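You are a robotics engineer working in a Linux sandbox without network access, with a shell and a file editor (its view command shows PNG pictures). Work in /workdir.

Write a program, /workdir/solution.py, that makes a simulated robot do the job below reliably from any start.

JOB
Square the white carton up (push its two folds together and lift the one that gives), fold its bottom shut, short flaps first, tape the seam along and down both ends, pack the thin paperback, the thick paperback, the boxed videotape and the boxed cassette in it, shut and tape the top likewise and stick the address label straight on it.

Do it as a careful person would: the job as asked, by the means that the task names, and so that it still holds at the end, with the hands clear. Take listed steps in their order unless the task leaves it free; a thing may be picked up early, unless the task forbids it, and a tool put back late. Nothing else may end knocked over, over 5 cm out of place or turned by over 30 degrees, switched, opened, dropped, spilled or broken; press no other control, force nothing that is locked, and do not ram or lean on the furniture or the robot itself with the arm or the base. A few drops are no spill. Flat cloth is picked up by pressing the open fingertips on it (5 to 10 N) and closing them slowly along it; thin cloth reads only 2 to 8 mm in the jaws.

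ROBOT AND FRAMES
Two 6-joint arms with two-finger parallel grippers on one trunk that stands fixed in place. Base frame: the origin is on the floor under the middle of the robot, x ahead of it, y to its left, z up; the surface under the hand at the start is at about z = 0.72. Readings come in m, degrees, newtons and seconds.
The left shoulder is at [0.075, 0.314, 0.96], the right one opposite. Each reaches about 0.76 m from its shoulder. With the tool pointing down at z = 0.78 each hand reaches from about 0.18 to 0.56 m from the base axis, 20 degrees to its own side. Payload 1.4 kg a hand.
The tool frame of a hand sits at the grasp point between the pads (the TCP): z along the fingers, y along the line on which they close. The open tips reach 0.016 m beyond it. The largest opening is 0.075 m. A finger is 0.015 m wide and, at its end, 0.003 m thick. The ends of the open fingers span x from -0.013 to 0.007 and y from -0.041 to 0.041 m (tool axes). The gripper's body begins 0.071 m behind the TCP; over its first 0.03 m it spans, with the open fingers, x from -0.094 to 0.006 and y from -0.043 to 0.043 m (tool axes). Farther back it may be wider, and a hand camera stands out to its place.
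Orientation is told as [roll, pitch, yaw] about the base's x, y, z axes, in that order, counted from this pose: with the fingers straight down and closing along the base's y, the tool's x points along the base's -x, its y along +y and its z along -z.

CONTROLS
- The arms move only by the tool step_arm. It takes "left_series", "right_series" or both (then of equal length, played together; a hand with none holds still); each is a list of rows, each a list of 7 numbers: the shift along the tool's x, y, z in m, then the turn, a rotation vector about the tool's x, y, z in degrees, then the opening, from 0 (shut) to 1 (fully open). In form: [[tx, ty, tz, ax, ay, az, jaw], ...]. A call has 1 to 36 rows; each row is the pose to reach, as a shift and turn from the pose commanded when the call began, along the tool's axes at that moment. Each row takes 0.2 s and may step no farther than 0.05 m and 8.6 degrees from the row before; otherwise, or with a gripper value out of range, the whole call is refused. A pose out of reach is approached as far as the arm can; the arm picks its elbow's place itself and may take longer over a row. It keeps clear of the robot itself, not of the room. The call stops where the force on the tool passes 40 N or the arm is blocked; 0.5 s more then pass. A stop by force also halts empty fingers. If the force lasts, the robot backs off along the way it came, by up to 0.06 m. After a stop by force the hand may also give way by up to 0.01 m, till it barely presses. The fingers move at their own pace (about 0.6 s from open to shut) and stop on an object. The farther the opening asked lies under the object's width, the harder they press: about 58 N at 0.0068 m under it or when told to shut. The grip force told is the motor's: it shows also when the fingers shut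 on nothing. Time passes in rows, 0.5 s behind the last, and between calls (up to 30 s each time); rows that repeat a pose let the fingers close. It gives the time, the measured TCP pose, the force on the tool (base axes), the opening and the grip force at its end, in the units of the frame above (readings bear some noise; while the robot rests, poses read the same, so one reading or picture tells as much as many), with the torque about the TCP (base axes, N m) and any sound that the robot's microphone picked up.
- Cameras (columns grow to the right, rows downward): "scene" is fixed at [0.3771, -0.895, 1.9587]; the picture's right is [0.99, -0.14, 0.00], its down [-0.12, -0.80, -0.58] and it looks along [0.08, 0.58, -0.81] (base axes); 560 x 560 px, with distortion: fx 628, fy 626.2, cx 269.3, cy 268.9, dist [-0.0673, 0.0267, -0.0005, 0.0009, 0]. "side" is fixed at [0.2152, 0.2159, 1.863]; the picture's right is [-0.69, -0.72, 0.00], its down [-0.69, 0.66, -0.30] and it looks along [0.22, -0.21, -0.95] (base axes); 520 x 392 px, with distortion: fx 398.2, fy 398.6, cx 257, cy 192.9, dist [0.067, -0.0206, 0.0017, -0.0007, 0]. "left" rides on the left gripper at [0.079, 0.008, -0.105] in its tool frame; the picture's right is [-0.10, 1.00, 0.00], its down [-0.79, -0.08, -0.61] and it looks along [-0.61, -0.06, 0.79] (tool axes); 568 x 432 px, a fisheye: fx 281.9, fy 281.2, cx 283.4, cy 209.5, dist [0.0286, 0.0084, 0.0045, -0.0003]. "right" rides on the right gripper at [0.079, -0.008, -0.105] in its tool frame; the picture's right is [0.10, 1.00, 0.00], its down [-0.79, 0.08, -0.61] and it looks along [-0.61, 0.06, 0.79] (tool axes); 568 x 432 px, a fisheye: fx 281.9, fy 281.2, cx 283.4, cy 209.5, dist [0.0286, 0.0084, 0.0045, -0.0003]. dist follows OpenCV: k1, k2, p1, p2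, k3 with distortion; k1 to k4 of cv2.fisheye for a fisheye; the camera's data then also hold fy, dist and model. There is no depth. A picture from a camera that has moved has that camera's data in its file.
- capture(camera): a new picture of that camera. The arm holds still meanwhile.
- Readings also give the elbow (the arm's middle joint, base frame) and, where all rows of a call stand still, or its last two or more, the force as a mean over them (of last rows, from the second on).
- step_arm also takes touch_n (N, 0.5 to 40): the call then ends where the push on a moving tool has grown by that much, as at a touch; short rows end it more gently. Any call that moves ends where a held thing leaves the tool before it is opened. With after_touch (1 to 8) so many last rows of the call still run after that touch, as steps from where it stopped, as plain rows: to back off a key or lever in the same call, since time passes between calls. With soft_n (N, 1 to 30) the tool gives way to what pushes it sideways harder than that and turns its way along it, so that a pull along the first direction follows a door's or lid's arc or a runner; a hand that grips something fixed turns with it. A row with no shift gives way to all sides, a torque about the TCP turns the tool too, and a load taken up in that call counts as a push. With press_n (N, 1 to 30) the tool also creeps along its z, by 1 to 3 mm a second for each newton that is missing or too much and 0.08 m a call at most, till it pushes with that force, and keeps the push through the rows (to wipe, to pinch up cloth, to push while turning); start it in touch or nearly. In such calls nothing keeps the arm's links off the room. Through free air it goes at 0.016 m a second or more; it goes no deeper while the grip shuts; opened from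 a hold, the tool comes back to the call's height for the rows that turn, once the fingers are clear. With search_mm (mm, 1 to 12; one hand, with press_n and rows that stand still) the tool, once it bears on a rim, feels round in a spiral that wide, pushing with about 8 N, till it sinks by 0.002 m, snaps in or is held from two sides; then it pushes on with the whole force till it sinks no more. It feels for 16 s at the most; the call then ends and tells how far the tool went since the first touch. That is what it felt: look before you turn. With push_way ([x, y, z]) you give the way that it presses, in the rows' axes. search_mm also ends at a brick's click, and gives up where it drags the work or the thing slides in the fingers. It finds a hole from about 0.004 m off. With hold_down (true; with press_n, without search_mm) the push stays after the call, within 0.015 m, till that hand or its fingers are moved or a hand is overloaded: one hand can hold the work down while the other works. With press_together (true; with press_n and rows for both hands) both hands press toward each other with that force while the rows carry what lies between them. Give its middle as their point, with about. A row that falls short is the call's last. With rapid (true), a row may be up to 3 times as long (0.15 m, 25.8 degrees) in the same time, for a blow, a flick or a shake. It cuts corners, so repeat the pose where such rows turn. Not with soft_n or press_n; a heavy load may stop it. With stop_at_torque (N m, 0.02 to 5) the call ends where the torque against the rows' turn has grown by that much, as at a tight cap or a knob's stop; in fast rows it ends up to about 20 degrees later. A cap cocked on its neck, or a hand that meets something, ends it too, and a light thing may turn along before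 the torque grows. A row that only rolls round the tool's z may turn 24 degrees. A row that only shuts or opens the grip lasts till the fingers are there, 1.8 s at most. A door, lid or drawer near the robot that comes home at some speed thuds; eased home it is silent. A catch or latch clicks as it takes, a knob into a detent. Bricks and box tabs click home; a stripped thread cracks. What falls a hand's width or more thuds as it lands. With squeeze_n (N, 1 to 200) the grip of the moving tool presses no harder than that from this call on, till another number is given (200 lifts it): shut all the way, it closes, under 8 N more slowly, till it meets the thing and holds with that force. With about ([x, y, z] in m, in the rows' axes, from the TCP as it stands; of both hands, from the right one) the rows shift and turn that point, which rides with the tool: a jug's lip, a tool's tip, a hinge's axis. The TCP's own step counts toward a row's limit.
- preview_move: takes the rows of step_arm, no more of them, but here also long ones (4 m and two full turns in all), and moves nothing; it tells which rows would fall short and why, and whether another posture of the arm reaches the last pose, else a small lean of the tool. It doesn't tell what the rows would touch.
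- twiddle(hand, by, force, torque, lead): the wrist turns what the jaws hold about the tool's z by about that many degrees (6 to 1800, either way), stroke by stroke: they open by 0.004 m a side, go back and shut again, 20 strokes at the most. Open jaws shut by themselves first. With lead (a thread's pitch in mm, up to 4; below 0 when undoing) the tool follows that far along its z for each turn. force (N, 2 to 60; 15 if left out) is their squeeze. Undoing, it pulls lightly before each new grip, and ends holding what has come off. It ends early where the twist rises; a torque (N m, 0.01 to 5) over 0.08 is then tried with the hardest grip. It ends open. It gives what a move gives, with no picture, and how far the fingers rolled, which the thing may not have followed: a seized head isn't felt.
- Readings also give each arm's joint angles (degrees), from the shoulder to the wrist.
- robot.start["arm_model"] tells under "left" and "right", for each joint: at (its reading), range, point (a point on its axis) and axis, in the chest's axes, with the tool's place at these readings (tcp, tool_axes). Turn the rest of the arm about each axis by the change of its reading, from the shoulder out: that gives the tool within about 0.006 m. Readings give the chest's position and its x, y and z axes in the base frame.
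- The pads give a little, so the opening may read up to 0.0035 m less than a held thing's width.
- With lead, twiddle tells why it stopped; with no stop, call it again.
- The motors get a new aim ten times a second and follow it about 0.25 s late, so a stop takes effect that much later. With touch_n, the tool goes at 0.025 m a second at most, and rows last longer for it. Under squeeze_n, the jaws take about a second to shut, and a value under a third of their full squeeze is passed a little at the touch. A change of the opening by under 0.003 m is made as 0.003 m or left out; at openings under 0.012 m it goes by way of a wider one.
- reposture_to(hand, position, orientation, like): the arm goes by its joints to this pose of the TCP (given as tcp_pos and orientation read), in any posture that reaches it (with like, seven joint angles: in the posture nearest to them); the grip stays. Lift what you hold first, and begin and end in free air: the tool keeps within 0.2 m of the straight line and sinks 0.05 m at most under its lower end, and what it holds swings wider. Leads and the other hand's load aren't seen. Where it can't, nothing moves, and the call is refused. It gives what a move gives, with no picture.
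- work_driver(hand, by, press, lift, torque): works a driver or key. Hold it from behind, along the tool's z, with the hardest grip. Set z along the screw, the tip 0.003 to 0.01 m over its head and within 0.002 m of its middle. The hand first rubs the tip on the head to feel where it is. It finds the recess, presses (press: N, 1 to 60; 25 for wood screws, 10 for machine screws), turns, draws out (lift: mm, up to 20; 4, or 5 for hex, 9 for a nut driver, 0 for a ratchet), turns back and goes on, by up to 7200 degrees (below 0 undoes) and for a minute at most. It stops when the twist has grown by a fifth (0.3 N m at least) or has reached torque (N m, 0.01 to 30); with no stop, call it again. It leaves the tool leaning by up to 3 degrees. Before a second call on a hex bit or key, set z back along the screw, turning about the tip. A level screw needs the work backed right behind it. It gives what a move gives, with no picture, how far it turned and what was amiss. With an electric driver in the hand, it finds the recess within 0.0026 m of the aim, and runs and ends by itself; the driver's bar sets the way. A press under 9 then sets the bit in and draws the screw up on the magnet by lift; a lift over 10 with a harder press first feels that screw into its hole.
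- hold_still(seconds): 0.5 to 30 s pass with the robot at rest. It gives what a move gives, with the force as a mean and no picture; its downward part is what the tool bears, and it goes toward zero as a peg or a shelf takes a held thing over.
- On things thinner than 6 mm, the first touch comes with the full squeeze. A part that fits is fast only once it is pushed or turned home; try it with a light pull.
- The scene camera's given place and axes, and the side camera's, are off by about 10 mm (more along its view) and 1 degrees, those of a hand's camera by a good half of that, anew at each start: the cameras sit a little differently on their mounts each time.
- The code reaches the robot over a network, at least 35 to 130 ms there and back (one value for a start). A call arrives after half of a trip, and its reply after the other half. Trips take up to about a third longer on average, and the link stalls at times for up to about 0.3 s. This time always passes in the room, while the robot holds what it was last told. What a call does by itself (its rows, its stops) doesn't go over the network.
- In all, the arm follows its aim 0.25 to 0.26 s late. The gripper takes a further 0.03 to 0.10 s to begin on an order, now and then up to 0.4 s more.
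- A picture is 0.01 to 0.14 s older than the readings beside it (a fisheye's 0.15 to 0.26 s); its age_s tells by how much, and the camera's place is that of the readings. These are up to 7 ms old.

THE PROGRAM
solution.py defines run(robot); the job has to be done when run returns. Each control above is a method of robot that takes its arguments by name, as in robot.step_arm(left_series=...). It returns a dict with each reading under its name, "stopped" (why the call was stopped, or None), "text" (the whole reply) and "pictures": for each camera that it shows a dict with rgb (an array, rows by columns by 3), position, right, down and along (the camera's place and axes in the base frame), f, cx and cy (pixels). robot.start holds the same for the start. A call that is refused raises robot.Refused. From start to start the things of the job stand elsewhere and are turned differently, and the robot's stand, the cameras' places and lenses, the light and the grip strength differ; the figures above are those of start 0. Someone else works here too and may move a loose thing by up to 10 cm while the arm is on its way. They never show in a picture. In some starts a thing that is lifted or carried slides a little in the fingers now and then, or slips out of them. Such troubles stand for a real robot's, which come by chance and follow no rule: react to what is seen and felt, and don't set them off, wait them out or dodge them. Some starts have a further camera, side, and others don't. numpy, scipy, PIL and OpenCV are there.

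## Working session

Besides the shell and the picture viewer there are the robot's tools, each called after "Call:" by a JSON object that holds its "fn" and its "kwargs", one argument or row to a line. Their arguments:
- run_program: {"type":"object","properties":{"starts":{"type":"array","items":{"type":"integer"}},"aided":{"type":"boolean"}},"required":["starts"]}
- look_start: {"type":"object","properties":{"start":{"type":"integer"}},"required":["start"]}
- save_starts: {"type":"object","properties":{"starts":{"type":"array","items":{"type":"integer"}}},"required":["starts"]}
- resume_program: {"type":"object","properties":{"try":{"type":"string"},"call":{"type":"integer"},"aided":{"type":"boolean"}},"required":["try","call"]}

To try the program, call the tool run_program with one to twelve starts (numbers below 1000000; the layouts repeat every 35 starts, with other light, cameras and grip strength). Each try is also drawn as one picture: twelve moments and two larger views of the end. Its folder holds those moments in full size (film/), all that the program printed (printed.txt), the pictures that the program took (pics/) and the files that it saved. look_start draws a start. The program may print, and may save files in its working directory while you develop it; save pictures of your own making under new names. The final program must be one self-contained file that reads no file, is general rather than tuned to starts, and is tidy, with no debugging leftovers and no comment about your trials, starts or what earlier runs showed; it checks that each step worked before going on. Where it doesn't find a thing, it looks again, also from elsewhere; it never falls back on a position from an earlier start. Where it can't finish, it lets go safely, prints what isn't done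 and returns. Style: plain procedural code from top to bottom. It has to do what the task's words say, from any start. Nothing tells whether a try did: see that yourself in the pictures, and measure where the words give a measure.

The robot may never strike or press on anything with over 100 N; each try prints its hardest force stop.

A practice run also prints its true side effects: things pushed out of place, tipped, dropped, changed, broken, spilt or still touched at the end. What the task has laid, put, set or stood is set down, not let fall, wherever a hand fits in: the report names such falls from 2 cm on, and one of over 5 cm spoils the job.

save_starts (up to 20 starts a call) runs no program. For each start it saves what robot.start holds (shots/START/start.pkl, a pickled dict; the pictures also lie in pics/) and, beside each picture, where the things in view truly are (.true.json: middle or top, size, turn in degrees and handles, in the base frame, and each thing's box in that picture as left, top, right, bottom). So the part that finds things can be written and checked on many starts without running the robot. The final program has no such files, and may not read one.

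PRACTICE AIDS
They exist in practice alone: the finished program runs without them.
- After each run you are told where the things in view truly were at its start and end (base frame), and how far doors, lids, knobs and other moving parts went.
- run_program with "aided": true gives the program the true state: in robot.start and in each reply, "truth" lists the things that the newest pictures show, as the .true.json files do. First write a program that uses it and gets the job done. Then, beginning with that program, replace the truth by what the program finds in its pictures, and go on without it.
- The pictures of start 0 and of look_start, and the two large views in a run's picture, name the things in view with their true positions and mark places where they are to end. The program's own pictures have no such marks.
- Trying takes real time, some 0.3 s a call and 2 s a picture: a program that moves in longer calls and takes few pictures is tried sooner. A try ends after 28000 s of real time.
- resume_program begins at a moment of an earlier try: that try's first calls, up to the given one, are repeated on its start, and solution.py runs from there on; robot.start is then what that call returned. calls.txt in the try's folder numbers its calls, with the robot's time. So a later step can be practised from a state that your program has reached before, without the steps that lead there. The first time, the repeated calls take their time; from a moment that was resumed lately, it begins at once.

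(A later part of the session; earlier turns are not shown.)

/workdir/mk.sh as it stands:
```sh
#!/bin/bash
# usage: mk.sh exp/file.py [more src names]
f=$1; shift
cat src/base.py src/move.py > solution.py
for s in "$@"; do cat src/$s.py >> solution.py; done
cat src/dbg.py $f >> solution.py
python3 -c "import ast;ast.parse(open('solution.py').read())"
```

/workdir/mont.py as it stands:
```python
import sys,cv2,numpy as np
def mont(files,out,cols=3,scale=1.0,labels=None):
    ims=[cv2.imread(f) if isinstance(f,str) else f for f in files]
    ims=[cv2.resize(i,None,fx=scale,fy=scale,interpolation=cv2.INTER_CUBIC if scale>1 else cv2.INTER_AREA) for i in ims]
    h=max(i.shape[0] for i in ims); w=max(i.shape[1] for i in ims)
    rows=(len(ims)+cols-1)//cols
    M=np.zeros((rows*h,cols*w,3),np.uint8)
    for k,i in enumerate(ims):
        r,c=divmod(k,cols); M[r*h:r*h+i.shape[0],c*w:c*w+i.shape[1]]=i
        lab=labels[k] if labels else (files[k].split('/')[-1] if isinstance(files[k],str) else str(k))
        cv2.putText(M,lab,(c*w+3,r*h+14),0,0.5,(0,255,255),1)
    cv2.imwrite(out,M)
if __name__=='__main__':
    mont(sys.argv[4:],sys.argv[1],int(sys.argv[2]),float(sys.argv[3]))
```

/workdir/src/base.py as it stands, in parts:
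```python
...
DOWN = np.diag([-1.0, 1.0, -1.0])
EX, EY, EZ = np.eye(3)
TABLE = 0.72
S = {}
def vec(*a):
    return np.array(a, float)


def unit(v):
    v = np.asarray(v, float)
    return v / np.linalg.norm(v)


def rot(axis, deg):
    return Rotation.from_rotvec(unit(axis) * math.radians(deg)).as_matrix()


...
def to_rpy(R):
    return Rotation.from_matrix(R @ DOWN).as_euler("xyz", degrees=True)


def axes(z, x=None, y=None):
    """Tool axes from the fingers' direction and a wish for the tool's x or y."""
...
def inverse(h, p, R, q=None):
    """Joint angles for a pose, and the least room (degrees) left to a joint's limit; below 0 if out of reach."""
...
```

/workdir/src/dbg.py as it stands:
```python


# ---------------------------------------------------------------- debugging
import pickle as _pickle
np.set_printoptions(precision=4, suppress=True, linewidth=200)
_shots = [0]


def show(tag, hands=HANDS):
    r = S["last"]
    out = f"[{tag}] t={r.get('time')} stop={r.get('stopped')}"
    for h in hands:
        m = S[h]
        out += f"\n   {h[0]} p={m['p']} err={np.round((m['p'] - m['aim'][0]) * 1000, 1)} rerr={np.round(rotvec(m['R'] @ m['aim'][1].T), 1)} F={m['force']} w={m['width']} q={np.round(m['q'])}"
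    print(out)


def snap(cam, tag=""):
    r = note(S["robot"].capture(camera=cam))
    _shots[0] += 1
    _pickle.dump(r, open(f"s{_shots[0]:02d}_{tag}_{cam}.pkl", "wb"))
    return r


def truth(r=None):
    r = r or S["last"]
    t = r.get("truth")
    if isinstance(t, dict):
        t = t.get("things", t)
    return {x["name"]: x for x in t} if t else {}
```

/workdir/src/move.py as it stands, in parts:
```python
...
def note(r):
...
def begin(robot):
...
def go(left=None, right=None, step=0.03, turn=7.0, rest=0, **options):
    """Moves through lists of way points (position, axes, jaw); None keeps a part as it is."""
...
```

View /workdir/v/a.png

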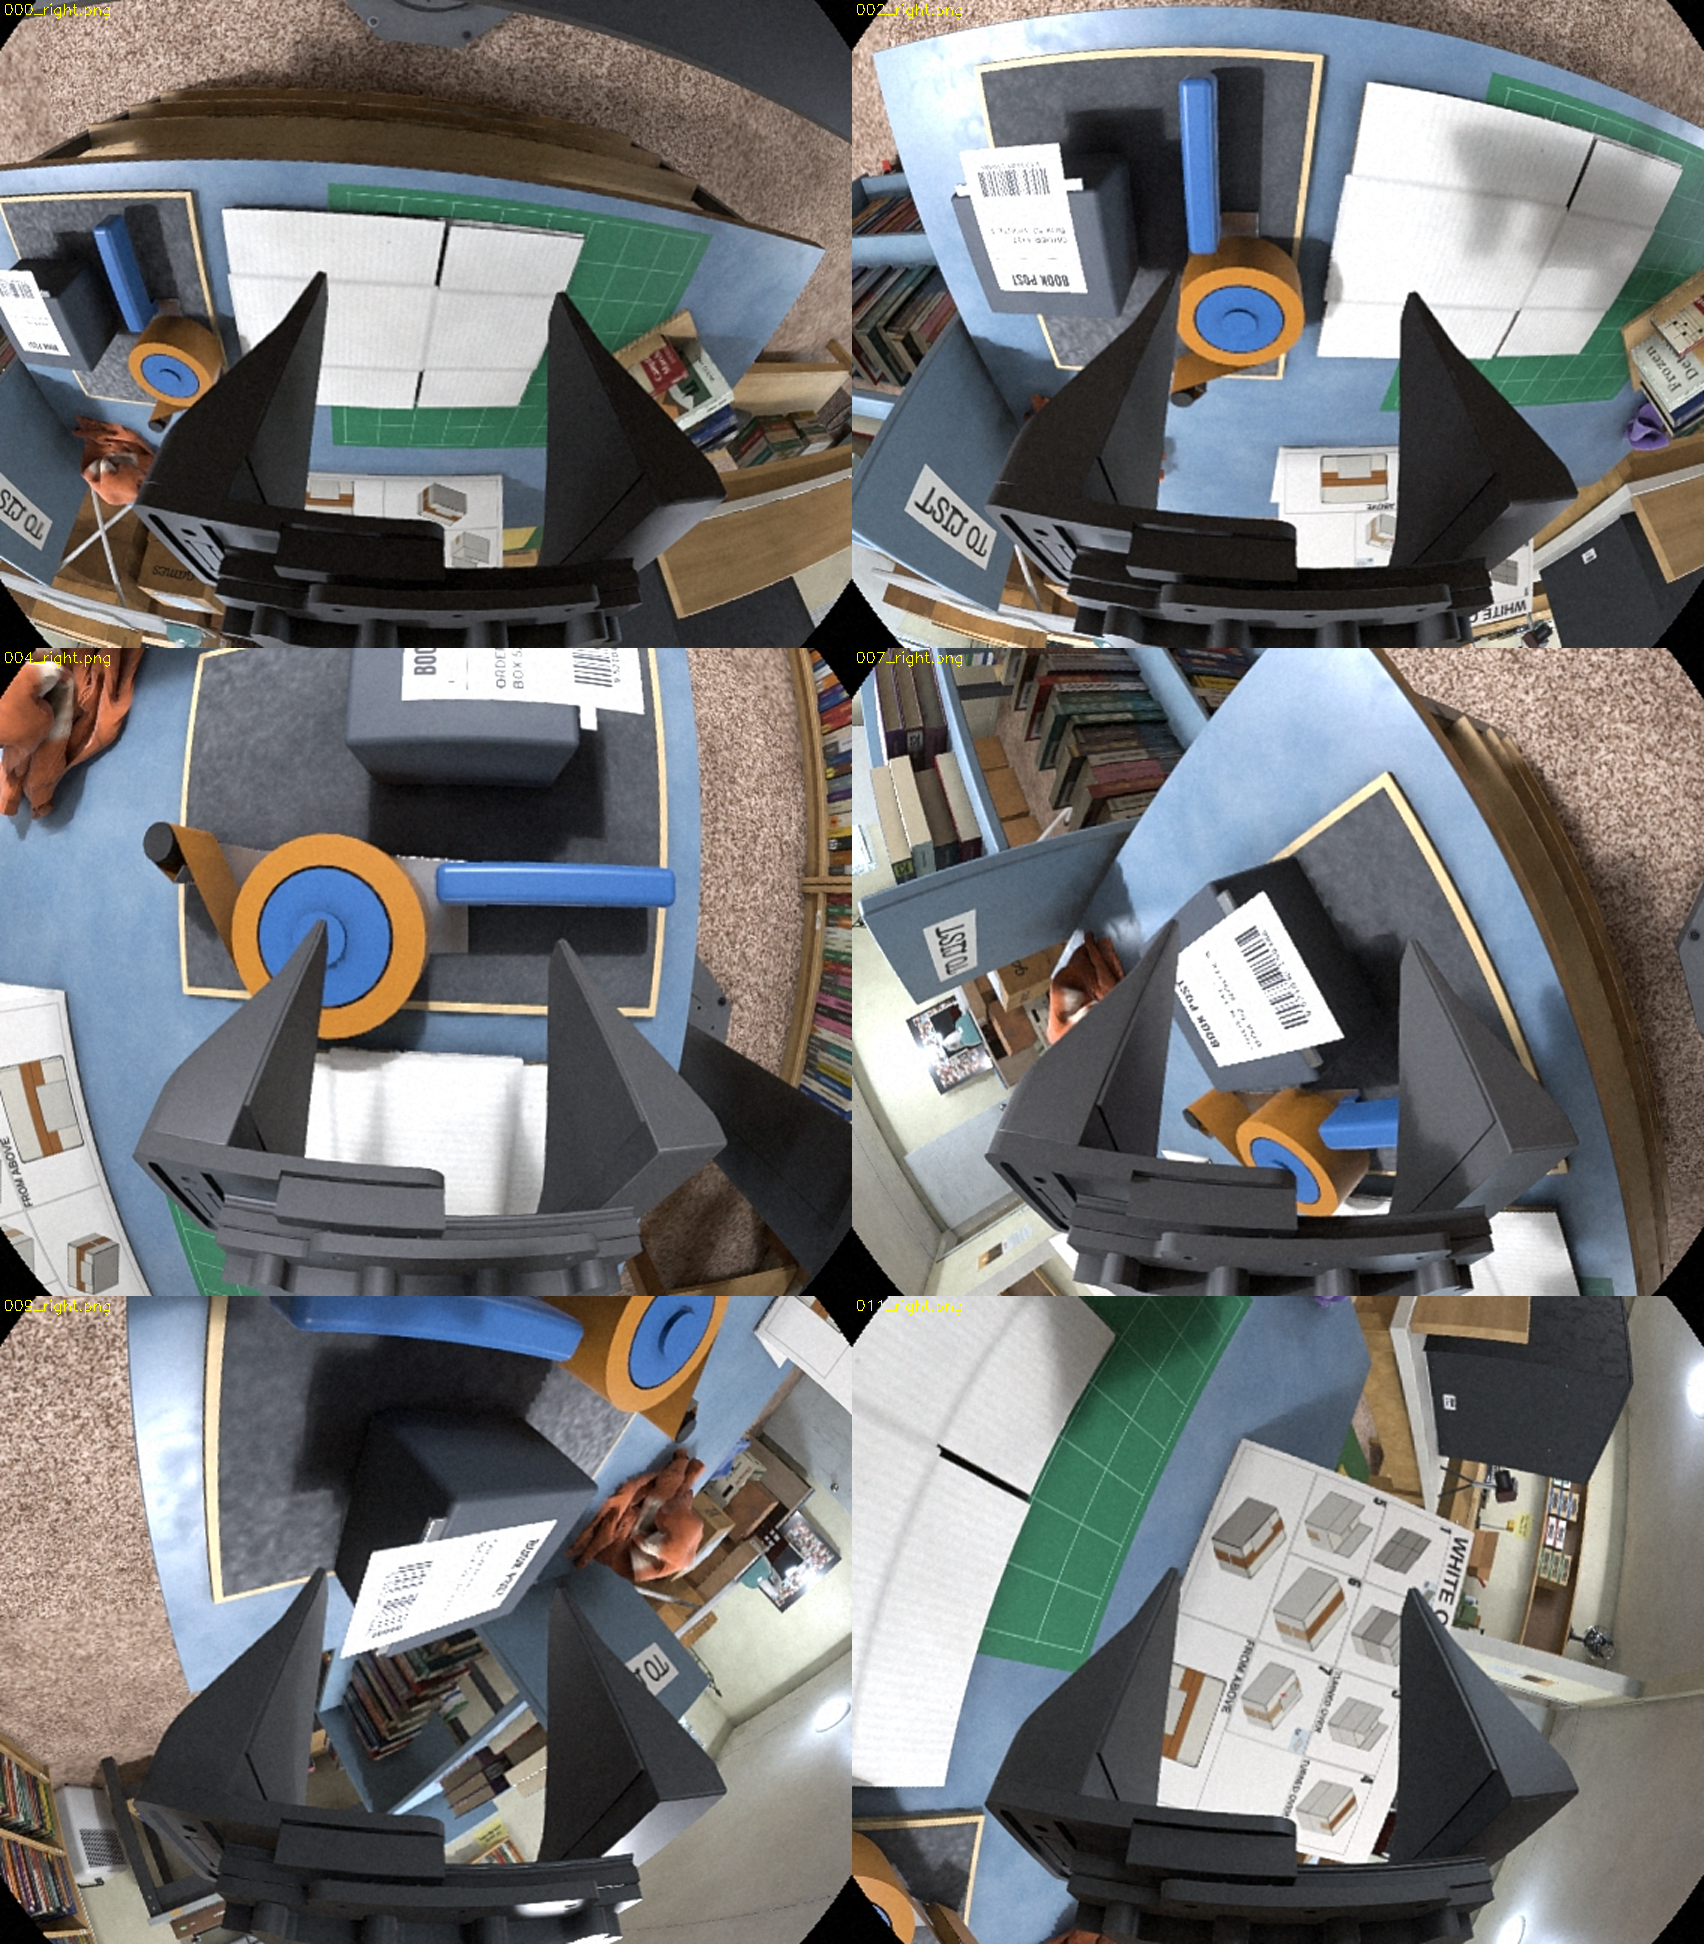

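```bash
cd /workdir; cat > exp/e1.py <<'E'


def run(robot):
    begin(robot)
    h = "right"
    def view(target, d, dist, tag, x=None):
        cam = vec(0.079, -0.008, -0.105); along = unit([-0.1, 0.0, 0.99])
        d = unit(d)
        best = None
        for a in range(0, 360, 10):
            R0 = axes(d, x=rot(d, a) @ np.cross(d, [0.1, 0.9, 0.3]))
            R = R0 @ axes(along, x=EX).T
            p = target - d * dist - R @ cam
            q, room = inverse(h, p, R)
            body = min((p + R @ vec(-0.094, s * 0.045, -0.07))[2] for s in (-1, 1))
            tip = min((p + R @ vec(0, 0, 0.016))[2], body)
            clear = np.linalg.norm((p - vec(0.54, -0.295, 0))[:2]) > 0.08 and np.linalg.norm((p - vec(0.63, -0.32, 0))[:2]) > 0.04
            score = min(room, 15) + 2000 * min(tip - (0.75 if clear else 0.80), 0) - 0.02 * np.abs(q - S[h]["q"]).sum()
            if best is None or score > best[0]:
                best = (score, p, R, q, room)
        if best[0] < -3:
            print(tag, "no", best[0]); return
        q = best[3]
        go(right=(S[h]["aim"][0] * [1, 1, 0] + [0, 0, 0.93],))
        try:
            r = note(robot.reposture_to(hand=h, position=list(best[1] * [1, 1, 0] + [0, 0, 0.93]), orientation=list(to_rpy(best[2])), like=[q[0], q[1], 0, q[2], q[3], q[4], q[5]]))
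        except robot.Refused as e:
            print("refused", e); return
        S[h]["aim"] = (best[1] * [1, 1, 0] + [0, 0, 0.93], best[2])
        go(right=(best[1],))
        snap(h, tag)
    r = go(right=(vec(0.40, -0.28, 0.95), DOWN, 0))
    N = vec(0.635, -0.318, 0.76)
    view(N, (0, 0, -1), 0.14, "nose")
    view(N, (0.2, 0.8, -0.6), 0.13, "under")
    view(N, (0.2, -0.8, -0.6), 0.13, "over")
    view(N, (-0.2, -0.8, -0.6), 0.13, "over2")
    view(N, (-0.4, 0.4, -0.8), 0.13, "front")
    view(N, (-0.4, -0.4, -0.8), 0.13, "front2")
E
./mk.sh exp/e1.py
```

```text
(no output)
```

Call:
{"fn": "run_program", "kwargs": {
  "starts": [9]
}}

```text
start 9: the program ran to its end; ended at 13 s after 11 calls; force stops 0; side effects: none; picture: runs/004_start9/film.png
truly, at the start (base frame, m): white carton middle [0.495, 0.045, 0.722], turned -90.0 degrees; thin paperback middle [0.639, 0.417, 0.782], turned -132.0 degrees; white carton inside top [0.437, 0.045, 0.798], turned -90.0 degrees; thick paperback middle [0.601, 0.375, 0.783], turned -132.0 degrees; boxed videotape middle [0.561, 0.331, 0.78], turned -132.0 degrees; boxed cassette middle [0.525, 0.292, 0.763], turned -132.0 degrees; address label middle [0.445, -0.448, 0.803], turned -90.0 degrees; white carton back bottom flap middle [0.393, -0.105, 0.731], turned to 0.0 degrees (shut 90.0, open 0.0); white carton front bottom flap middle [0.393, 0.045, 0.722], turned to 0.0 degrees (shut 90.0, open 0.0); white carton left bottom flap middle [0.397, 0.08, 0.728], turned to 0.0 degrees (shut 90.0, open 0.0); white carton back wall middle [0.494, -0.105, 0.731], turned to 178.0 degrees (shut 90.0, open 0.0); white carton left wall middle [0.495, 0.08, 0.728], turned to 2.0 degrees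 (shut 90.0, open 0.0); white carton back top flap middle [0.596, -0.105, 0.731], turned to 0.0 degrees (shut 90.0, open 0.0); white carton front top flap middle [0.596, 0.045, 0.722], turned to 0.0 degrees (shut 90.0, open 0.0); white carton left top flap middle [0.592, 0.08, 0.728], turned to 0.0 degrees (shut 90.0, open 0.0); blue tape gun middle [0.508, -0.306, 0.757], turned 2.0 degrees
truly, at the end (base frame, m): white carton middle [0.495, 0.045, 0.722], turned -90.0 degrees; thin paperback middle [0.639, 0.417, 0.782], turned -132.0 degrees; white carton inside top [0.437, 0.045, 0.798], turned -90.0 degrees; thick paperback middle [0.601, 0.375, 0.783], turned -132.0 degrees; boxed videotape middle [0.561, 0.331, 0.78], turned -132.0 degrees; boxed cassette middle [0.525, 0.292, 0.763], turned -132.0 degrees; address label middle [0.445, -0.448, 0.803], turned -90.0 degrees; blue tape gun middle [0.508, -0.306, 0.757], turned 2.0 degrees; taping board middle [0.51, -0.38, 0.724], turned -90.0 degrees; label feeder middle [0.471, -0.448, 0.765], turned -90.0 degrees; white carton back top flap middle [0.596, -0.105, 0.731], turned to 0.0 degrees (shut 90.0, open 0.0); white carton back wall middle [0.494, -0.105, 0.731], turned to 178.0 degrees (shut 90.0, open 0.0); orange t-shirt middle [0.84, -0.502, 0.752], its own corners (two of the hem, then the upper outer ends) [[0.845, -0.581, 0.721], [0.837, -0.509, 0.721], [0.939, -0.453, 0.721], [0.764, -0.557, 0.721]], the middle of its top edge [0.863, -0.419, 0.725], 20% lying open; white carton back bottom flap middle [0.393, -0.105, 0.731], turned to 0.0 degrees (shut 90.0, open 0.0); white carton front top flap middle [0.596, 0.045, 0.722], turned to 0.0 degrees (shut 90.0, open 0.0); white carton left top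 flap middle [0.592, 0.08, 0.728], turned to 0.0 degrees (shut 90.0, open 0.0)
truly, parts that move: white carton back bottom flap turns from 90 (shut) to 0 (open) degrees: 0 at the start, 0 to 0 on the way, 0 at the end; white carton front bottom flap turns from 90 (shut) to 0 (open) degrees: 0 at the start, 0 to 0 on the way, 0 at the end; white carton left bottom flap turns from 90 (shut) to 0 (open) degrees: 0 at the start, 0 to 0 on the way, 0 at the end; white carton back wall turns from 90 (shut) to 0 (open) degrees: 178 at the start, 178 to 178 on the way, 178 at the end; white carton left wall turns from 90 (shut) to 0 (open) degrees: 2 at the start, 2 to 2 on the way, 2 at the end; white carton back top flap turns from 90 (shut) to 0 (open) degrees: 0 at the start, 0 to 0 on the way, 0 at the end; white carton front top flap turns from 90 (shut) to 0 (open) degrees: 0 at the start, 0 to 0 on the way, 0 at the end; white carton left top flap turns from 90 (shut) to 0 (open) degrees: 0 at the start, 0 to 0 on the way, 0 at the end
refused it found no way there; nothing moved
over2 no -100.30075620636215
front no -102.93632915253224
front2 no -101.75956989739889
```

```bash
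cd /workdir; ls runs/004_start9/pics | grep right.png; python3 -c "
from mont import *
import glob
f=sorted(glob.glob('runs/004_start9/pics/*right.png'))[1:]
mont([cv2.imread(x)[0:260,130:430] for x in f],'v/a.png',2,2.5)"
```

```text
000_right.png
008_right.png
013_right.png
```

View /workdir/v/a.png

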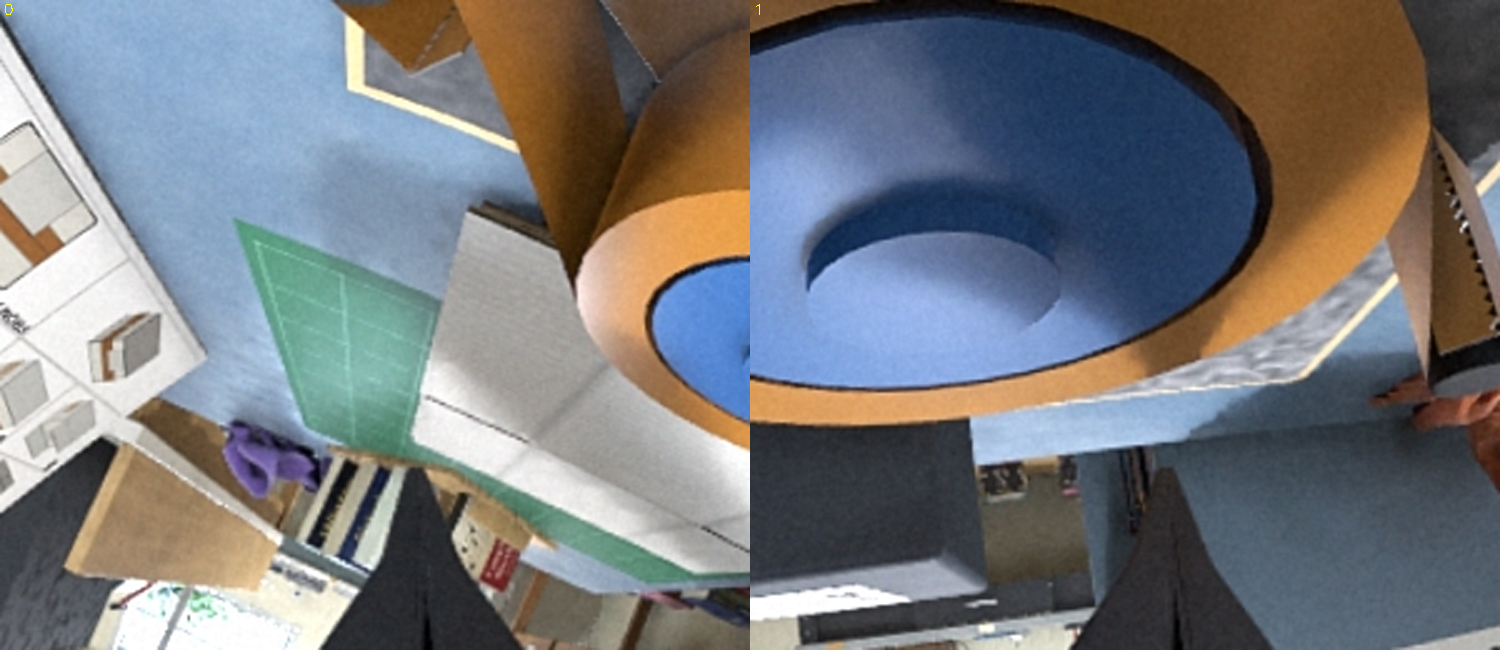

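```bash
cd /workdir; cat >> src/dbg.py <<'E'


def tt(tag=""):
    T = truth()
    out = f"   T {tag}:"
    for n, t in T.items():
        if n == "white carton":
            out += f" C{t['centre']} yaw {t['yaw']} tilt {t['tilt']};"
        elif "now" in t:
            w = n.split()
            out += f" {w[2][0]}{w[3][0]}={t['now']:.0f}"
    print(out)
E
cat > exp/e2.py <<'E'


def run(robot):
    begin(robot)
    go(left=(vec(0.495, 0.12, 0.86), DOWN, 0), right=(vec(0.495, -0.10, 0.86), DOWN, 0))
    go(left=(vec(0.495, 0.12, 0.765),), right=(vec(0.495, -0.10, 0.765),), rest=2); show("above")
    r = go(left=(vec(0.495, 0.12, 0.72),), step=0.003, touch_n=4); show("touch l"); print(r["text"][:200])
    r = go(right=(vec(0.495, -0.10, 0.72),), step=0.003, touch_n=4); show("touch r")
    pl, pr = S["left"]["aim"][0], S["right"]["aim"][0]
    go(left=(pl,), right=(pr,), rest=2); show("stay")
    d = vec(0, 0, -0.005)
    go(left=(pl + d,), right=(pr + d,), rest=2); show("press5")
    d = vec(-0.08, 0.05, -0.005)
    go(left=(pl + d,), right=(pr + d,), step=0.01, rest=2); show("slide"); tt()
    d = vec(-0.08, 0.05, 0.07)
    go(left=(pl + d,), right=(pr + d,), rest=1); show("up"); tt()
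    c = vec(*truth()["white carton"]["centre"])
    RL, RR = rot(EX, -30) @ DOWN, rot(EX, 25) @ DOWN
    L, Rr = vec(c[0], c[1] + 0.11, 0.72), vec(c[0], c[1] - 0.26, 0.72)
    go(left=(L + [0, 0.02, 0.05], RL), right=(Rr + [0, -0.02, 0.05], RR), rest=1); show("beside")
    go(left=(L + [0, 0.02, -0.0],), step=0.004, touch_n=4)
    go(right=(Rr + [0, -0.02, -0.0],), step=0.004, touch_n=4); show("down")
    snap("scene", "down")
    zl, zr = S["left"]["aim"][0][2], S["right"]["aim"][0][2]
    L2 = vec(c[0], c[1] + 0.11 + 0.008, zl + 0.001); R2 = vec(c[0], c[1] - 0.26 - 0.003, zr + 0.001)
    go(left=(L2,), right=(R2,), step=0.004, rest=1); show("in"); tt()
    for a in (5, 10, 20, 40, 60, 80, 100, 120):
        ar = math.radians(a)
        p = R2 + vec(0, 0.15 * (1 - math.cos(ar)) + 0.008, 0.15 * math.sin(ar)) - vec(0, 0, 0.015 * min(1, a / 40))
        go(right=(p,), step=0.01); show(a, ["right"]); tt()
        if a in (10, 60, 120): snap("scene", a)
    go(right=(p + [0, -0.10, 0.03],), step=0.02); tt("released")
    robot.hold_still(seconds=5); note(robot.hold_still(seconds=0.5)); tt("later")
    snap("scene", "end")
E
./mk.sh exp/e2.py; cat > last.sh <<'E'
#!/bin/bash
# montage of the last run's pictures of a camera: last.sh cam cols scale [x0 y0 x1 y1]
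python3 - "$@" <<'P'
import sys,glob,cv2
from mont import mont
import os
d=os.environ.get('RUN') or sorted(glob.glob('runs/*'))[-1]
cam,cols,sc=sys.argv[1],int(sys.argv[2]),float(sys.argv[3])
f=sorted(glob.glob(d+f'/pics/*_{cam}.png'))[1:]
sel=os.environ.get('SEL')
if sel: f=eval('f['+sel+']') if ':' in sel else [f[int(i)] for i in sel.split(',')]
ims=[cv2.imread(x) for x in f]
if len(sys.argv)>4:
    x0,y0,x1,y1=map(int,sys.argv[4:8]); ims=[i[y0:y1,x0:x1] for i in ims]
mont(ims,'v/a.png',cols,sc,[x.split('/')[-1][:-4] for x in f]); print(d,len(f))
P
E
chmod +x last.sh
```

```text
(no output)
```

Call:
{"fn": "run_program", "kwargs": {
  "starts": [9],
  "aided": true
}}

```text
start 9: the program ran to its end; ended at 46 s after 28 calls; force stops 0; side effects: none; picture: runs/005_start9/film.png
truly, at the start (base frame, m): white carton middle [0.495, 0.045, 0.722], turned -90.0 degrees; thin paperback middle [0.639, 0.417, 0.782], turned -132.0 degrees; white carton inside top [0.437, 0.045, 0.798], turned -90.0 degrees; thick paperback middle [0.601, 0.375, 0.783], turned -132.0 degrees; boxed videotape middle [0.561, 0.331, 0.78], turned -132.0 degrees; boxed cassette middle [0.525, 0.292, 0.763], turned -132.0 degrees; address label middle [0.445, -0.448, 0.803], turned -90.0 degrees; white carton back bottom flap middle [0.393, -0.105, 0.731], turned to 0.0 degrees (shut 90.0, open 0.0); white carton front bottom flap middle [0.393, 0.045, 0.722], turned to 0.0 degrees (shut 90.0, open 0.0); white carton left bottom flap middle [0.397, 0.08, 0.728], turned to 0.0 degrees (shut 90.0, open 0.0); white carton back wall middle [0.494, -0.105, 0.731], turned to 178.0 degrees (shut 90.0, open 0.0); white carton left wall middle [0.495, 0.08, 0.728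], turned to 2.0 degrees (shut 90.0, open 0.0); white carton back top flap middle [0.596, -0.105, 0.731], turned to 0.0 degrees (shut 90.0, open 0.0); white carton front top flap middle [0.596, 0.045, 0.722], turned to 0.0 degrees (shut 90.0, open 0.0); white carton left top flap middle [0.592, 0.08, 0.728], turned to 0.0 degrees (shut 90.0, open 0.0); blue tape gun middle [0.508, -0.306, 0.757], turned 2.0 degrees
truly, at the end (base frame, m): white carton middle [0.426, 0.1, 0.722], turned -87.0 degrees; thin paperback middle [0.639, 0.417, 0.782], turned -132.0 degrees; white carton inside top [0.369, 0.097, 0.798], turned -87.0 degrees; thick paperback middle [0.601, 0.375, 0.783], turned -132.0 degrees; boxed videotape middle [0.561, 0.331, 0.78], turned -132.0 degrees; boxed cassette middle [0.525, 0.292, 0.763], turned -132.0 degrees; address label middle [0.445, -0.448, 0.803], turned -90.0 degrees; white carton left wall middle [0.424, 0.135, 0.728], turned to 2.0 degrees (shut 90.0, open 0.0); white carton left top flap middle [0.521, 0.14, 0.728], turned to 0.0 degrees (shut 90.0, open 0.0); white carton left bottom flap middle [0.326, 0.13, 0.728], turned to 0.0 degrees (shut 90.0, open 0.0); white carton back wall middle [0.433, -0.05, 0.731], turned to 178.0 degrees (shut 90.0, open 0.0); white carton front top flap middle [0.527, 0.105, 0.722], turned to 0.1 degrees (shut 90.0, open 0.0); white carton front bottom flap middle [0.324, 0.095, 0.722], turned to 0.1 degrees (shut 90.0, open 0.0); white carton back bottom flap middle [0.332, -0.055, 0.731], turned to 0.0 degrees (shut 90.0, open 0.0); white carton back top flap middle [0.535, -0.044, 0.731], turned to 0.0 degrees (shut 90.0, open 0.0); order rack middle [0.582, 0.355, 0.735], turned -132.0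 degrees
truly, parts that move: white carton back bottom flap turns from 90 (shut) to 0 (open) degrees: 0 at the start, 0 to 0 on the way, 0 at the end; white carton front bottom flap turns from 90 (shut) to 0 (open) degrees: 0 at the start, 0 to 0.1 on the way, 0.1 at the end; white carton left bottom flap turns from 90 (shut) to 0 (open) degrees: 0 at the start, 0 to 0 on the way, 0 at the end; white carton back wall turns from 90 (shut) to 0 (open) degrees: 178 at the start, 178 to 178 on the way, 178 at the end; white carton left wall turns from 90 (shut) to 0 (open) degrees: 2 at the start, 2 to 2 on the way, 2 at the end; white carton back top flap turns from 90 (shut) to 0 (open) degrees: 0 at the start, 0 to 0 on the way, 0 at the end; white carton front top flap turns from 90 (shut) to 0 (open) degrees: 0 at the start, 0 to 0.1 on the way, 0.1 at the end; white carton left top flap turns from 90 (shut) to 0 (open) degrees: 0 at the start, 0 to 0 on the way, 0 at the end
5  1. ] w=0.0 q=[ 5. 50. 97. 31. 66.  6.]
[in] t=25.5 stop=None
   l p=[0.4231 0.2071 0.7668] err=[-1.9  0.1  0.6] rerr=[-0.   0.2 -0.4] F=[-4.7  0.7  1.7] w=0.0 q=[ 2. 47. 96. 38. 61.  2.]
   r p=[ 0.4253 -0.1768  0.7352] err=[ 0.3 -2.8  1. ] rerr=[-0.6 -0.4  0.5] F=[-5.3 -1.7  1.9] w=0.0 q=[ 8. 50. 96. 31. 66.  8.]
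   T : C[0.425, 0.09, 0.722] yaw -87.0 tilt 0; lw=2 bw=178 lt=0 lb=0 bb=0 ft=0 fb=0 bt=0
[5] t=26.4 stop=None
   r p=[ 0.4269 -0.1682  0.7412] err=[ 1.9 -2.8 -4.2] rerr=[-0.5 -0.6  0.6] F=[ 1.  -1.2 -3.9] w=0.0 q=[ 9. 49. 96. 31. 66. 10.]
   T : C[0.426, 0.099, 0.722] yaw -87.0 tilt 0; lw=2 bw=178 lt=0 lb=0 bb=0 ft=0 fb=0 bt=0
[10] t=27.4 stop=None
   r p=[ 0.427  -0.1657  0.7528] err=[ 2.  -2.  -3.7] rerr=[-0.4 -0.7  0.4] F=[ 0.2 -1.1 -2.5] w=0.0 q=[ 9. 48. 96. 32. 66. 10.]
   T : C[0.426, 0.1, 0.722] yaw -87.0 tilt 0; lw=2 bw=178 lt=0 lb=0 bb=0 ft=0 fb=0 bt=0
[20] t=28.6 stop=None
   r p=[ 0.4265 -0.1582  0.7755] err=[ 1.5 -1.2 -2.5] rerr=[-0.3 -0.8  0.5] F=[ 0.8 -0.3 -2.6] w=0.0 q=[10. 44. 95. 36. 66. 11.]
   T : C[0.426, 0.1, 0.722] yaw -87.0 tilt 0; lw=2 bw=178 lt=0 lb=0 bb=0 ft=0 fb=0 bt=0
[40] t=30.2 stop=None
   r p=[ 0.4258 -0.1312  0.8134] err=[ 0.8 -0.3 -2.2] rerr=[-0.  -0.7  0.5] F=[ 0.8 -1.1 -3.5] w=0.0 q=[14. 41. 92. 41. 66. 15.]
   T : C[0.426, 0.1, 0.722] yaw -87.0 tilt 0; lw=2 bw=178 lt=0 lb=0 bb=0 ft=0 fb=0 bt=0
[60] t=32.0 stop=None
   r p=[ 0.4262 -0.0898  0.8472] err=[ 1.2  1.2 -1.9] rerr=[ 0.3 -0.6  0.7] F=[-0.4 -0.8 -2.5] w=0.0 q=[19. 39. 86. 46. 67. 20.]
   T : C[0.426, 0.1, 0.722] yaw -87.0 tilt 0; lw=2 lt=0 bw=178 lb=0 ft=0 bb=0 fb=0 bt=0
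[80] t=33.9 stop=None
   r p=[ 0.4263 -0.0406  0.8674] err=[1.3 1.4 0.5] rerr=[ 0.5 -1.   0.7] F=[-6.8 -1.9 -0.2] w=0.0 q=[25. 41. 78. 49. 68. 27.]
   T : C[0.426, 0.1, 0.722] yaw -87.0 tilt 0; lw=2 lt=0 lb=0 bw=178 ft=0 fb=0 bb=0 bt=0
[100] t=35.6 stop=None
   r p=[0.4264 0.0112 0.8687] err=[1.4 1.2 1.8] rerr=[ 0.5 -0.9  0.7] F=[-6.6 -4.4 -0.4] w=0.0 q=[30. 46. 69. 51. 69. 33.]
   T : C[0.426, 0.1, 0.722] yaw -87.0 tilt 0; lw=2 lt=0 lb=0 ft=0 bw=178 fb=0 bb=0 bt=0
[120] t=37.4 stop=None
   r p=[0.4248 0.0595 0.8505] err=[-0.2  0.5  1.4] rerr=[ 0.3 -0.5  0.7] F=[-7.2 -5.6  0.3] w=0.0 q=[35. 54. 60. 52. 70. 38.]
   T : C[0.426, 0.1, 0.722] yaw -87.0 tilt 0; lw=2 lt=0 lb=0 ft=0 fb=0 bw=178 bb=0 bt=0
   T released: C[0.426, 0.1, 0.722] yaw -87.0 tilt 0; lw=2 lt=0 lb=0 bw=178 ft=0 fb=0 bb=0 bt=0
   T later: C[0.426, 0.1, 0.722] yaw -87.0 tilt 0; lw=2 lt=0 lb=0 bw=178 ft=0 fb=0 bb=0 bt=0
```

```bash
cd /workdir; head -c 2500 runs/005*/printed.txt; ./last.sh scene 3 1.3 100 100 450 450
```

```text
[above] t=5.8 stop=None
   l p=[0.4936 0.1189 0.7673] err=[-1.4 -1.1  2.3] rerr=[-0.2  0.3 -0.2] F=[ 0.6 -0.8  1. ] w=0.0 q=[21. 68. 47. 65. 90. 20.]
   r p=[ 0.4942 -0.0983  0.7671] err=[-0.8  1.7  2.1] rerr=[ 0.2 -0.1 -0.6] F=[-8.1 -2.8  0. ] w=0.0 q=[23. 71. 42. 67. 90. 23.]
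[touch l] t=8.1 stop=stopped in row 9 (left hand): the force on the tool changed by as much as was asked; the commanded pose now lies on the row's line, as far along as the tool got
   l p=[0.4941 0.119  0.7484] err=[0. 0. 0.] rerr=[0. 0. 0.] F=[-3.2  1.9 -1.1] w=0.0 q=[21. 70. 48. 62. 90. 20.]
   r p=[ 0.4941 -0.0979  0.7674] err=[-0.9  2.1  2.4] rerr=[ 0.3 -0.1 -0.6] F=[-3.  -1.3 -0.1] w=0.0 q=[23. 71. 42. 67. 90. 23.]
time: 8.1
left_tcp_pos: [0.4941, 0.119, 0.7484]
left_orientation: [-0.3, 0.3, -0.2]
left_wrist_force: [-3.2, 1.9, -1.1]
left_wrist_torque: [0.0, -0.06, 0.01]
left_width: 0.0
left_grasp_force: 44.7
lef
[touch r] t=10.5 stop=stopped in row 9 (right hand): the force on the tool changed by as much as was asked; the commanded pose now lies on the row's line, as far along as the tool got
   l p=[0.4915 0.12   0.7468] err=[-2.6  1.  -1.6] rerr=[ 0.1  0.4 -0. ] F=[ 0.7 -0.2  0.2] w=0.0 q=[21. 70. 49. 62. 90. 20.]
   r p=[ 0.4938 -0.0973  0.7488] err=[0. 0. 0.] rerr=[0. 0. 0.] F=[8.  3.9 2.7] w=0.0 q=[23. 72. 44. 64. 90. 23.]
[stay] t=11.7 stop=None
   l p=[0.4915 0.1199 0.7468] err=[-2.6  0.9 -1.6] rerr=[ 0.1  0.4 -0. ] F=[ 1.4 -0.8 -0.7] w=0.0 q=[21. 70. 49. 62. 90. 20.]
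   r p=[ 0.4942 -0.0975  0.7493] err=[ 0.4 -0.2  0.5] rerr=[0. 0. 0.] F=[4.  1.8 0.9] w=0.0 q=[23. 72. 43. 64. 90. 23.]
[press5] t=12.9 stop=None
   l p=[0.4917 0.1203 0.7449] err=[-2.4  1.3  1.5] rerr=[ 0.1  0.4 -0. ] F=[-3.3  0.4  2.8] w=0.0 q=[21. 70. 49. 62. 90. 20.]
   r p=[ 0.494  -0.0981  0.7483] err=[ 0.2 -0.8  4.5] rerr=[ 0.  -0.  -0.1] F=[0.5 0.7 5.3] w=0.0 q=[23. 72. 43. 64. 90. 23.]
[slide] t=15.8 stop=None
   l p=[0.4154 0.1659 0.7438] err=[ 1.3 -3.1  0.4] rerr=[-1.  -0.4  0.6] F=[ 5.1 -3.1  2.5] w=0.0 q=[18. 48. 92. 39. 89. 18.]
   r p=[ 0.4277 -0.0522  0.7472] err=[13.9 -4.9  3.4] rerr=[-0.8 -3.   1. ] F=[ 5.  -3.2  9. ] w=0.0 q=[32. 58. 72. 48. 92. 31.]
   T : C[0.426, 0.088, 0.722] yaw -86.0 tilt 0; bw=178 lw=2 bb=0 lb=0 bt=0 lt=0 fb=0 ft=0
[up] t=17.2 stop=None
   l p=[0.413  0.1681 0.8158] err=[-1.1 -0.9 -2.6] rerr=[-0.3  0.3  0.3] F=[ 1.4 -0.7 -2.1] w=0.0 q=[18. 40. 88. 52. 89. 18.]
   r p=[ 0.4147 -0.0502  0.8136] err=[ 0.9 -2.9 -5.2] rerr=[-0.5 -0.4  0.5] F=[ 1.   0.2 -3.2] w=0.0 q=[3runs/005_start9 5
```

View /workdir/v/a.png

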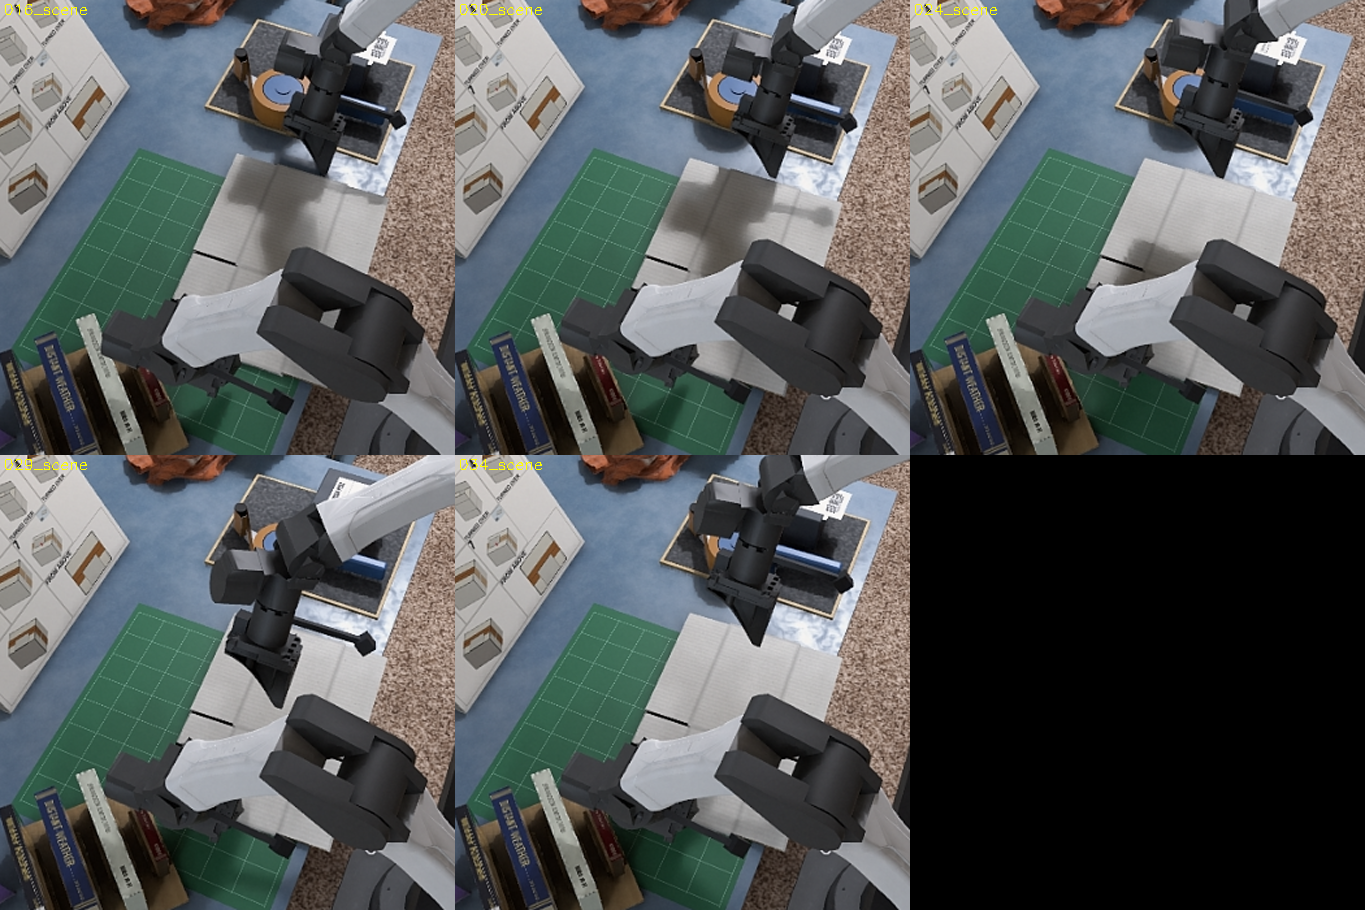

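```bash
cd /workdir; python3 - <<'E'
s=open('src/dbg.py').read()
s=s.replace('_shots = [0]','''_shots = [0]


def log(*a):
    with open("log.txt", "a") as f:
        print(*a, file=f)''').replace('    print(out)','    log(out)').replace("stop={r.get('stopped')}\"","{(r.get('stopped') or '')[:70]}\"")
open('src/dbg.py','w').write(s)
E
cat > exp/e2.py <<'E'


def tip(p, R, jaw=None):
    return (np.asarray(p) - R @ vec(0, 0, 0.016), R, jaw)


def run(robot):
    begin(robot)
    go(left=(vec(0.495, 0.12, 0.86), DOWN, 0), right=(vec(0.495, -0.10, 0.86), DOWN, 0))
    pl, pr = vec(0.495, 0.12, 0.737), vec(0.495, -0.10, 0.741)
    go(left=(pl,), right=(pr,), step=0.02, rest=1)
    d = vec(-0.085, 0.035, 0)
    go(left=[(pl + d,), (pl + d + [0, 0, 0.06],)], right=[(pr + d,), (pr + d + [0, 0, 0.06],)], step=0.015, rest=1); tt()
    t = truth()["white carton"]
    c = vec(*t["centre"]); c[2] = TABLE
    v = rot(EZ, t["yaw"] + 90) @ EY
    RL, RR = rot(EX, -30) @ DOWN, rot(EX, 25) @ DOWN
    L, Rr = c + 0.11 * v, c - 0.26 * v
    go(left=tip(L + [0, 0.015, 0.04], RL), right=tip(Rr + [0, -0.015, 0.04], RR), rest=1); show("beside")
    go(left=tip(L + [0, 0.015, -0.002], RL), right=tip(Rr + [0, -0.015, -0.002], RR), step=0.01, rest=1); show("down")
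    go(left=tip(L + [0, -0.002, -0.002], RL), right=tip(Rr + [0, 0.010, 0], RR), step=0.005, rest=1); show("in"); tt()
    for a in (5, 10, 20, 40, 60, 80, 100, 120):
        ar = math.radians(a)
        rr = 0.15 - 0.02 * min(1, a / 40)
        p = Rr + v * (0.15 - rr * math.cos(ar) + 0.010 * max(0, 1 - a / 40)) + EZ * rr * math.sin(ar)
        go(right=tip(p, RR), step=0.01); show(a, ["right"]); tt()
        if a in (10, 60, 120): snap("scene", a)
    go(right=tip(p + [0, -0.10, 0.03], RR), step=0.02); tt("released")
    robot.hold_still(seconds=5); note(robot.hold_still(seconds=0.5)); tt("later")
    snap("scene", "end")
E
./mk.sh exp/e2.py; cat > lg.sh <<'E'
#!/bin/bash
cat $(ls -d runs/* | tail -1)/log.txt
E
chmod +x lg.sh
```

```text
(no output)
```

Call:
{"fn": "run_program", "kwargs": {
  "starts": [9],
  "aided": true
}}

```text
start 9: the program ran to its end; ended at 37 s after 21 calls; force stops 1, the hardest at 40 N; side effects: none; picture: runs/006_start9/film.png
truly, at the start (base frame, m): white carton middle [0.495, 0.045, 0.722], turned -90.0 degrees; thin paperback middle [0.639, 0.417, 0.782], turned -132.0 degrees; white carton inside top [0.437, 0.045, 0.798], turned -90.0 degrees; thick paperback middle [0.601, 0.375, 0.783], turned -132.0 degrees; boxed videotape middle [0.561, 0.331, 0.78], turned -132.0 degrees; boxed cassette middle [0.525, 0.292, 0.763], turned -132.0 degrees; address label middle [0.445, -0.448, 0.803], turned -90.0 degrees; white carton back bottom flap middle [0.393, -0.105, 0.731], turned to 0.0 degrees (shut 90.0, open 0.0); white carton front bottom flap middle [0.393, 0.045, 0.722], turned to 0.0 degrees (shut 90.0, open 0.0); white carton left bottom flap middle [0.397, 0.08, 0.728], turned to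 0.0 degrees (shut 90.0, open 0.0); white carton back wall middle [0.494, -0.105, 0.731], turned to 178.0 degrees (shut 90.0, open 0.0); white carton left wall middle [0.495, 0.08, 0.728], turned to 2.0 degrees (shut 90.0, open 0.0); white carton back top flap middle [0.596, -0.105, 0.731], turned to 0.0 degrees (shut 90.0, open 0.0); white carton front top flap middle [0.596, 0.045, 0.722], turned to 0.0 degrees (shut 90.0, open 0.0); white carton left top flap middle [0.592, 0.08, 0.728], turned to 0.0 degrees (shut 90.0, open 0.0); blue tape gun middle [0.508, -0.306, 0.757], turned 2.0 degrees
truly, at the end (base frame, m): white carton middle [0.417, 0.092, 0.722], turned -91.0 degrees; thin paperback middle [0.639, 0.417, 0.782], turned -132.0 degrees; white carton inside top [0.36, 0.093, 0.798], turned -91.0 degrees; thick paperback middle [0.601, 0.375, 0.783], turned -132.0 degrees; boxed videotape middle [0.561, 0.331, 0.78], turned -132.0 degrees; boxed cassette middle [0.525, 0.292, 0.763], turned -132.0 degrees; address label middle [0.445, -0.448, 0.803], turned -90.0 degrees; white carton left wall middle [0.418, 0.127, 0.728], turned to 2.0 degrees (shut 90.0, open 0.0); white carton left bottom flap middle [0.32, 0.129, 0.728], turned to 0.2 degrees (shut 90.0, open 0.0); white carton left top flap middle [0.515, 0.126, 0.728], turned to 0.2 degrees (shut 90.0, open 0.0); white carton back wall middle [0.415, -0.058, 0.731], turned to 178.0 degrees (shut 90.0, open 0.0); white carton front bottom flap middle [0.316, 0.094, 0.722], turned to 0.1 degrees (shut 90.0, open 0.0); white carton front top flap middle [0.519, 0.091, 0.722], turned to -0.0 degrees (shut 90.0, open 0.0); white carton back top flap middle [0.516, -0.059, 0.731], turned to 0.4 degrees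 (shut 90.0, open 0.0); white carton back bottom flap middle [0.314, -0.056, 0.731], turned to 0.4 degrees (shut 90.0, open 0.0); order rack middle [0.582, 0.355, 0.735], turned -132.0 degrees
truly, parts that move: white carton back bottom flap turns from 90 (shut) to 0 (open) degrees: 0 at the start, 0 to 0.4 on the way, 0.4 at the end; white carton front bottom flap turns from 90 (shut) to 0 (open) degrees: 0 at the start, 0 to 0.1 on the way, 0.1 at the end; white carton left bottom flap turns from 90 (shut) to 0 (open) degrees: 0 at the start, 0 to 0.2 on the way, 0.2 at the end; white carton back wall turns from 90 (shut) to 0 (open) degrees: 178 at the start, 178 to 178 on the way, 178 at the end; white carton left wall turns from 90 (shut) to 0 (open) degrees: 2 at the start, 2 to 2 on the way, 2 at the end; white carton back top flap turns from 90 (shut) to 0 (open) degrees: 0 at the start, 0 to 0.4 on the way, 0.4 at the end; white carton front top flap turns from 90 (shut) to 0 (open) degrees: 0 at the start, -0.1 to 0 on the way, -0 at the end; white carton left top flap turns from 90 (shut) to 0 (open) degrees: 0 at the start, 0 to 0.2 on the way, 0.2 at the end
```

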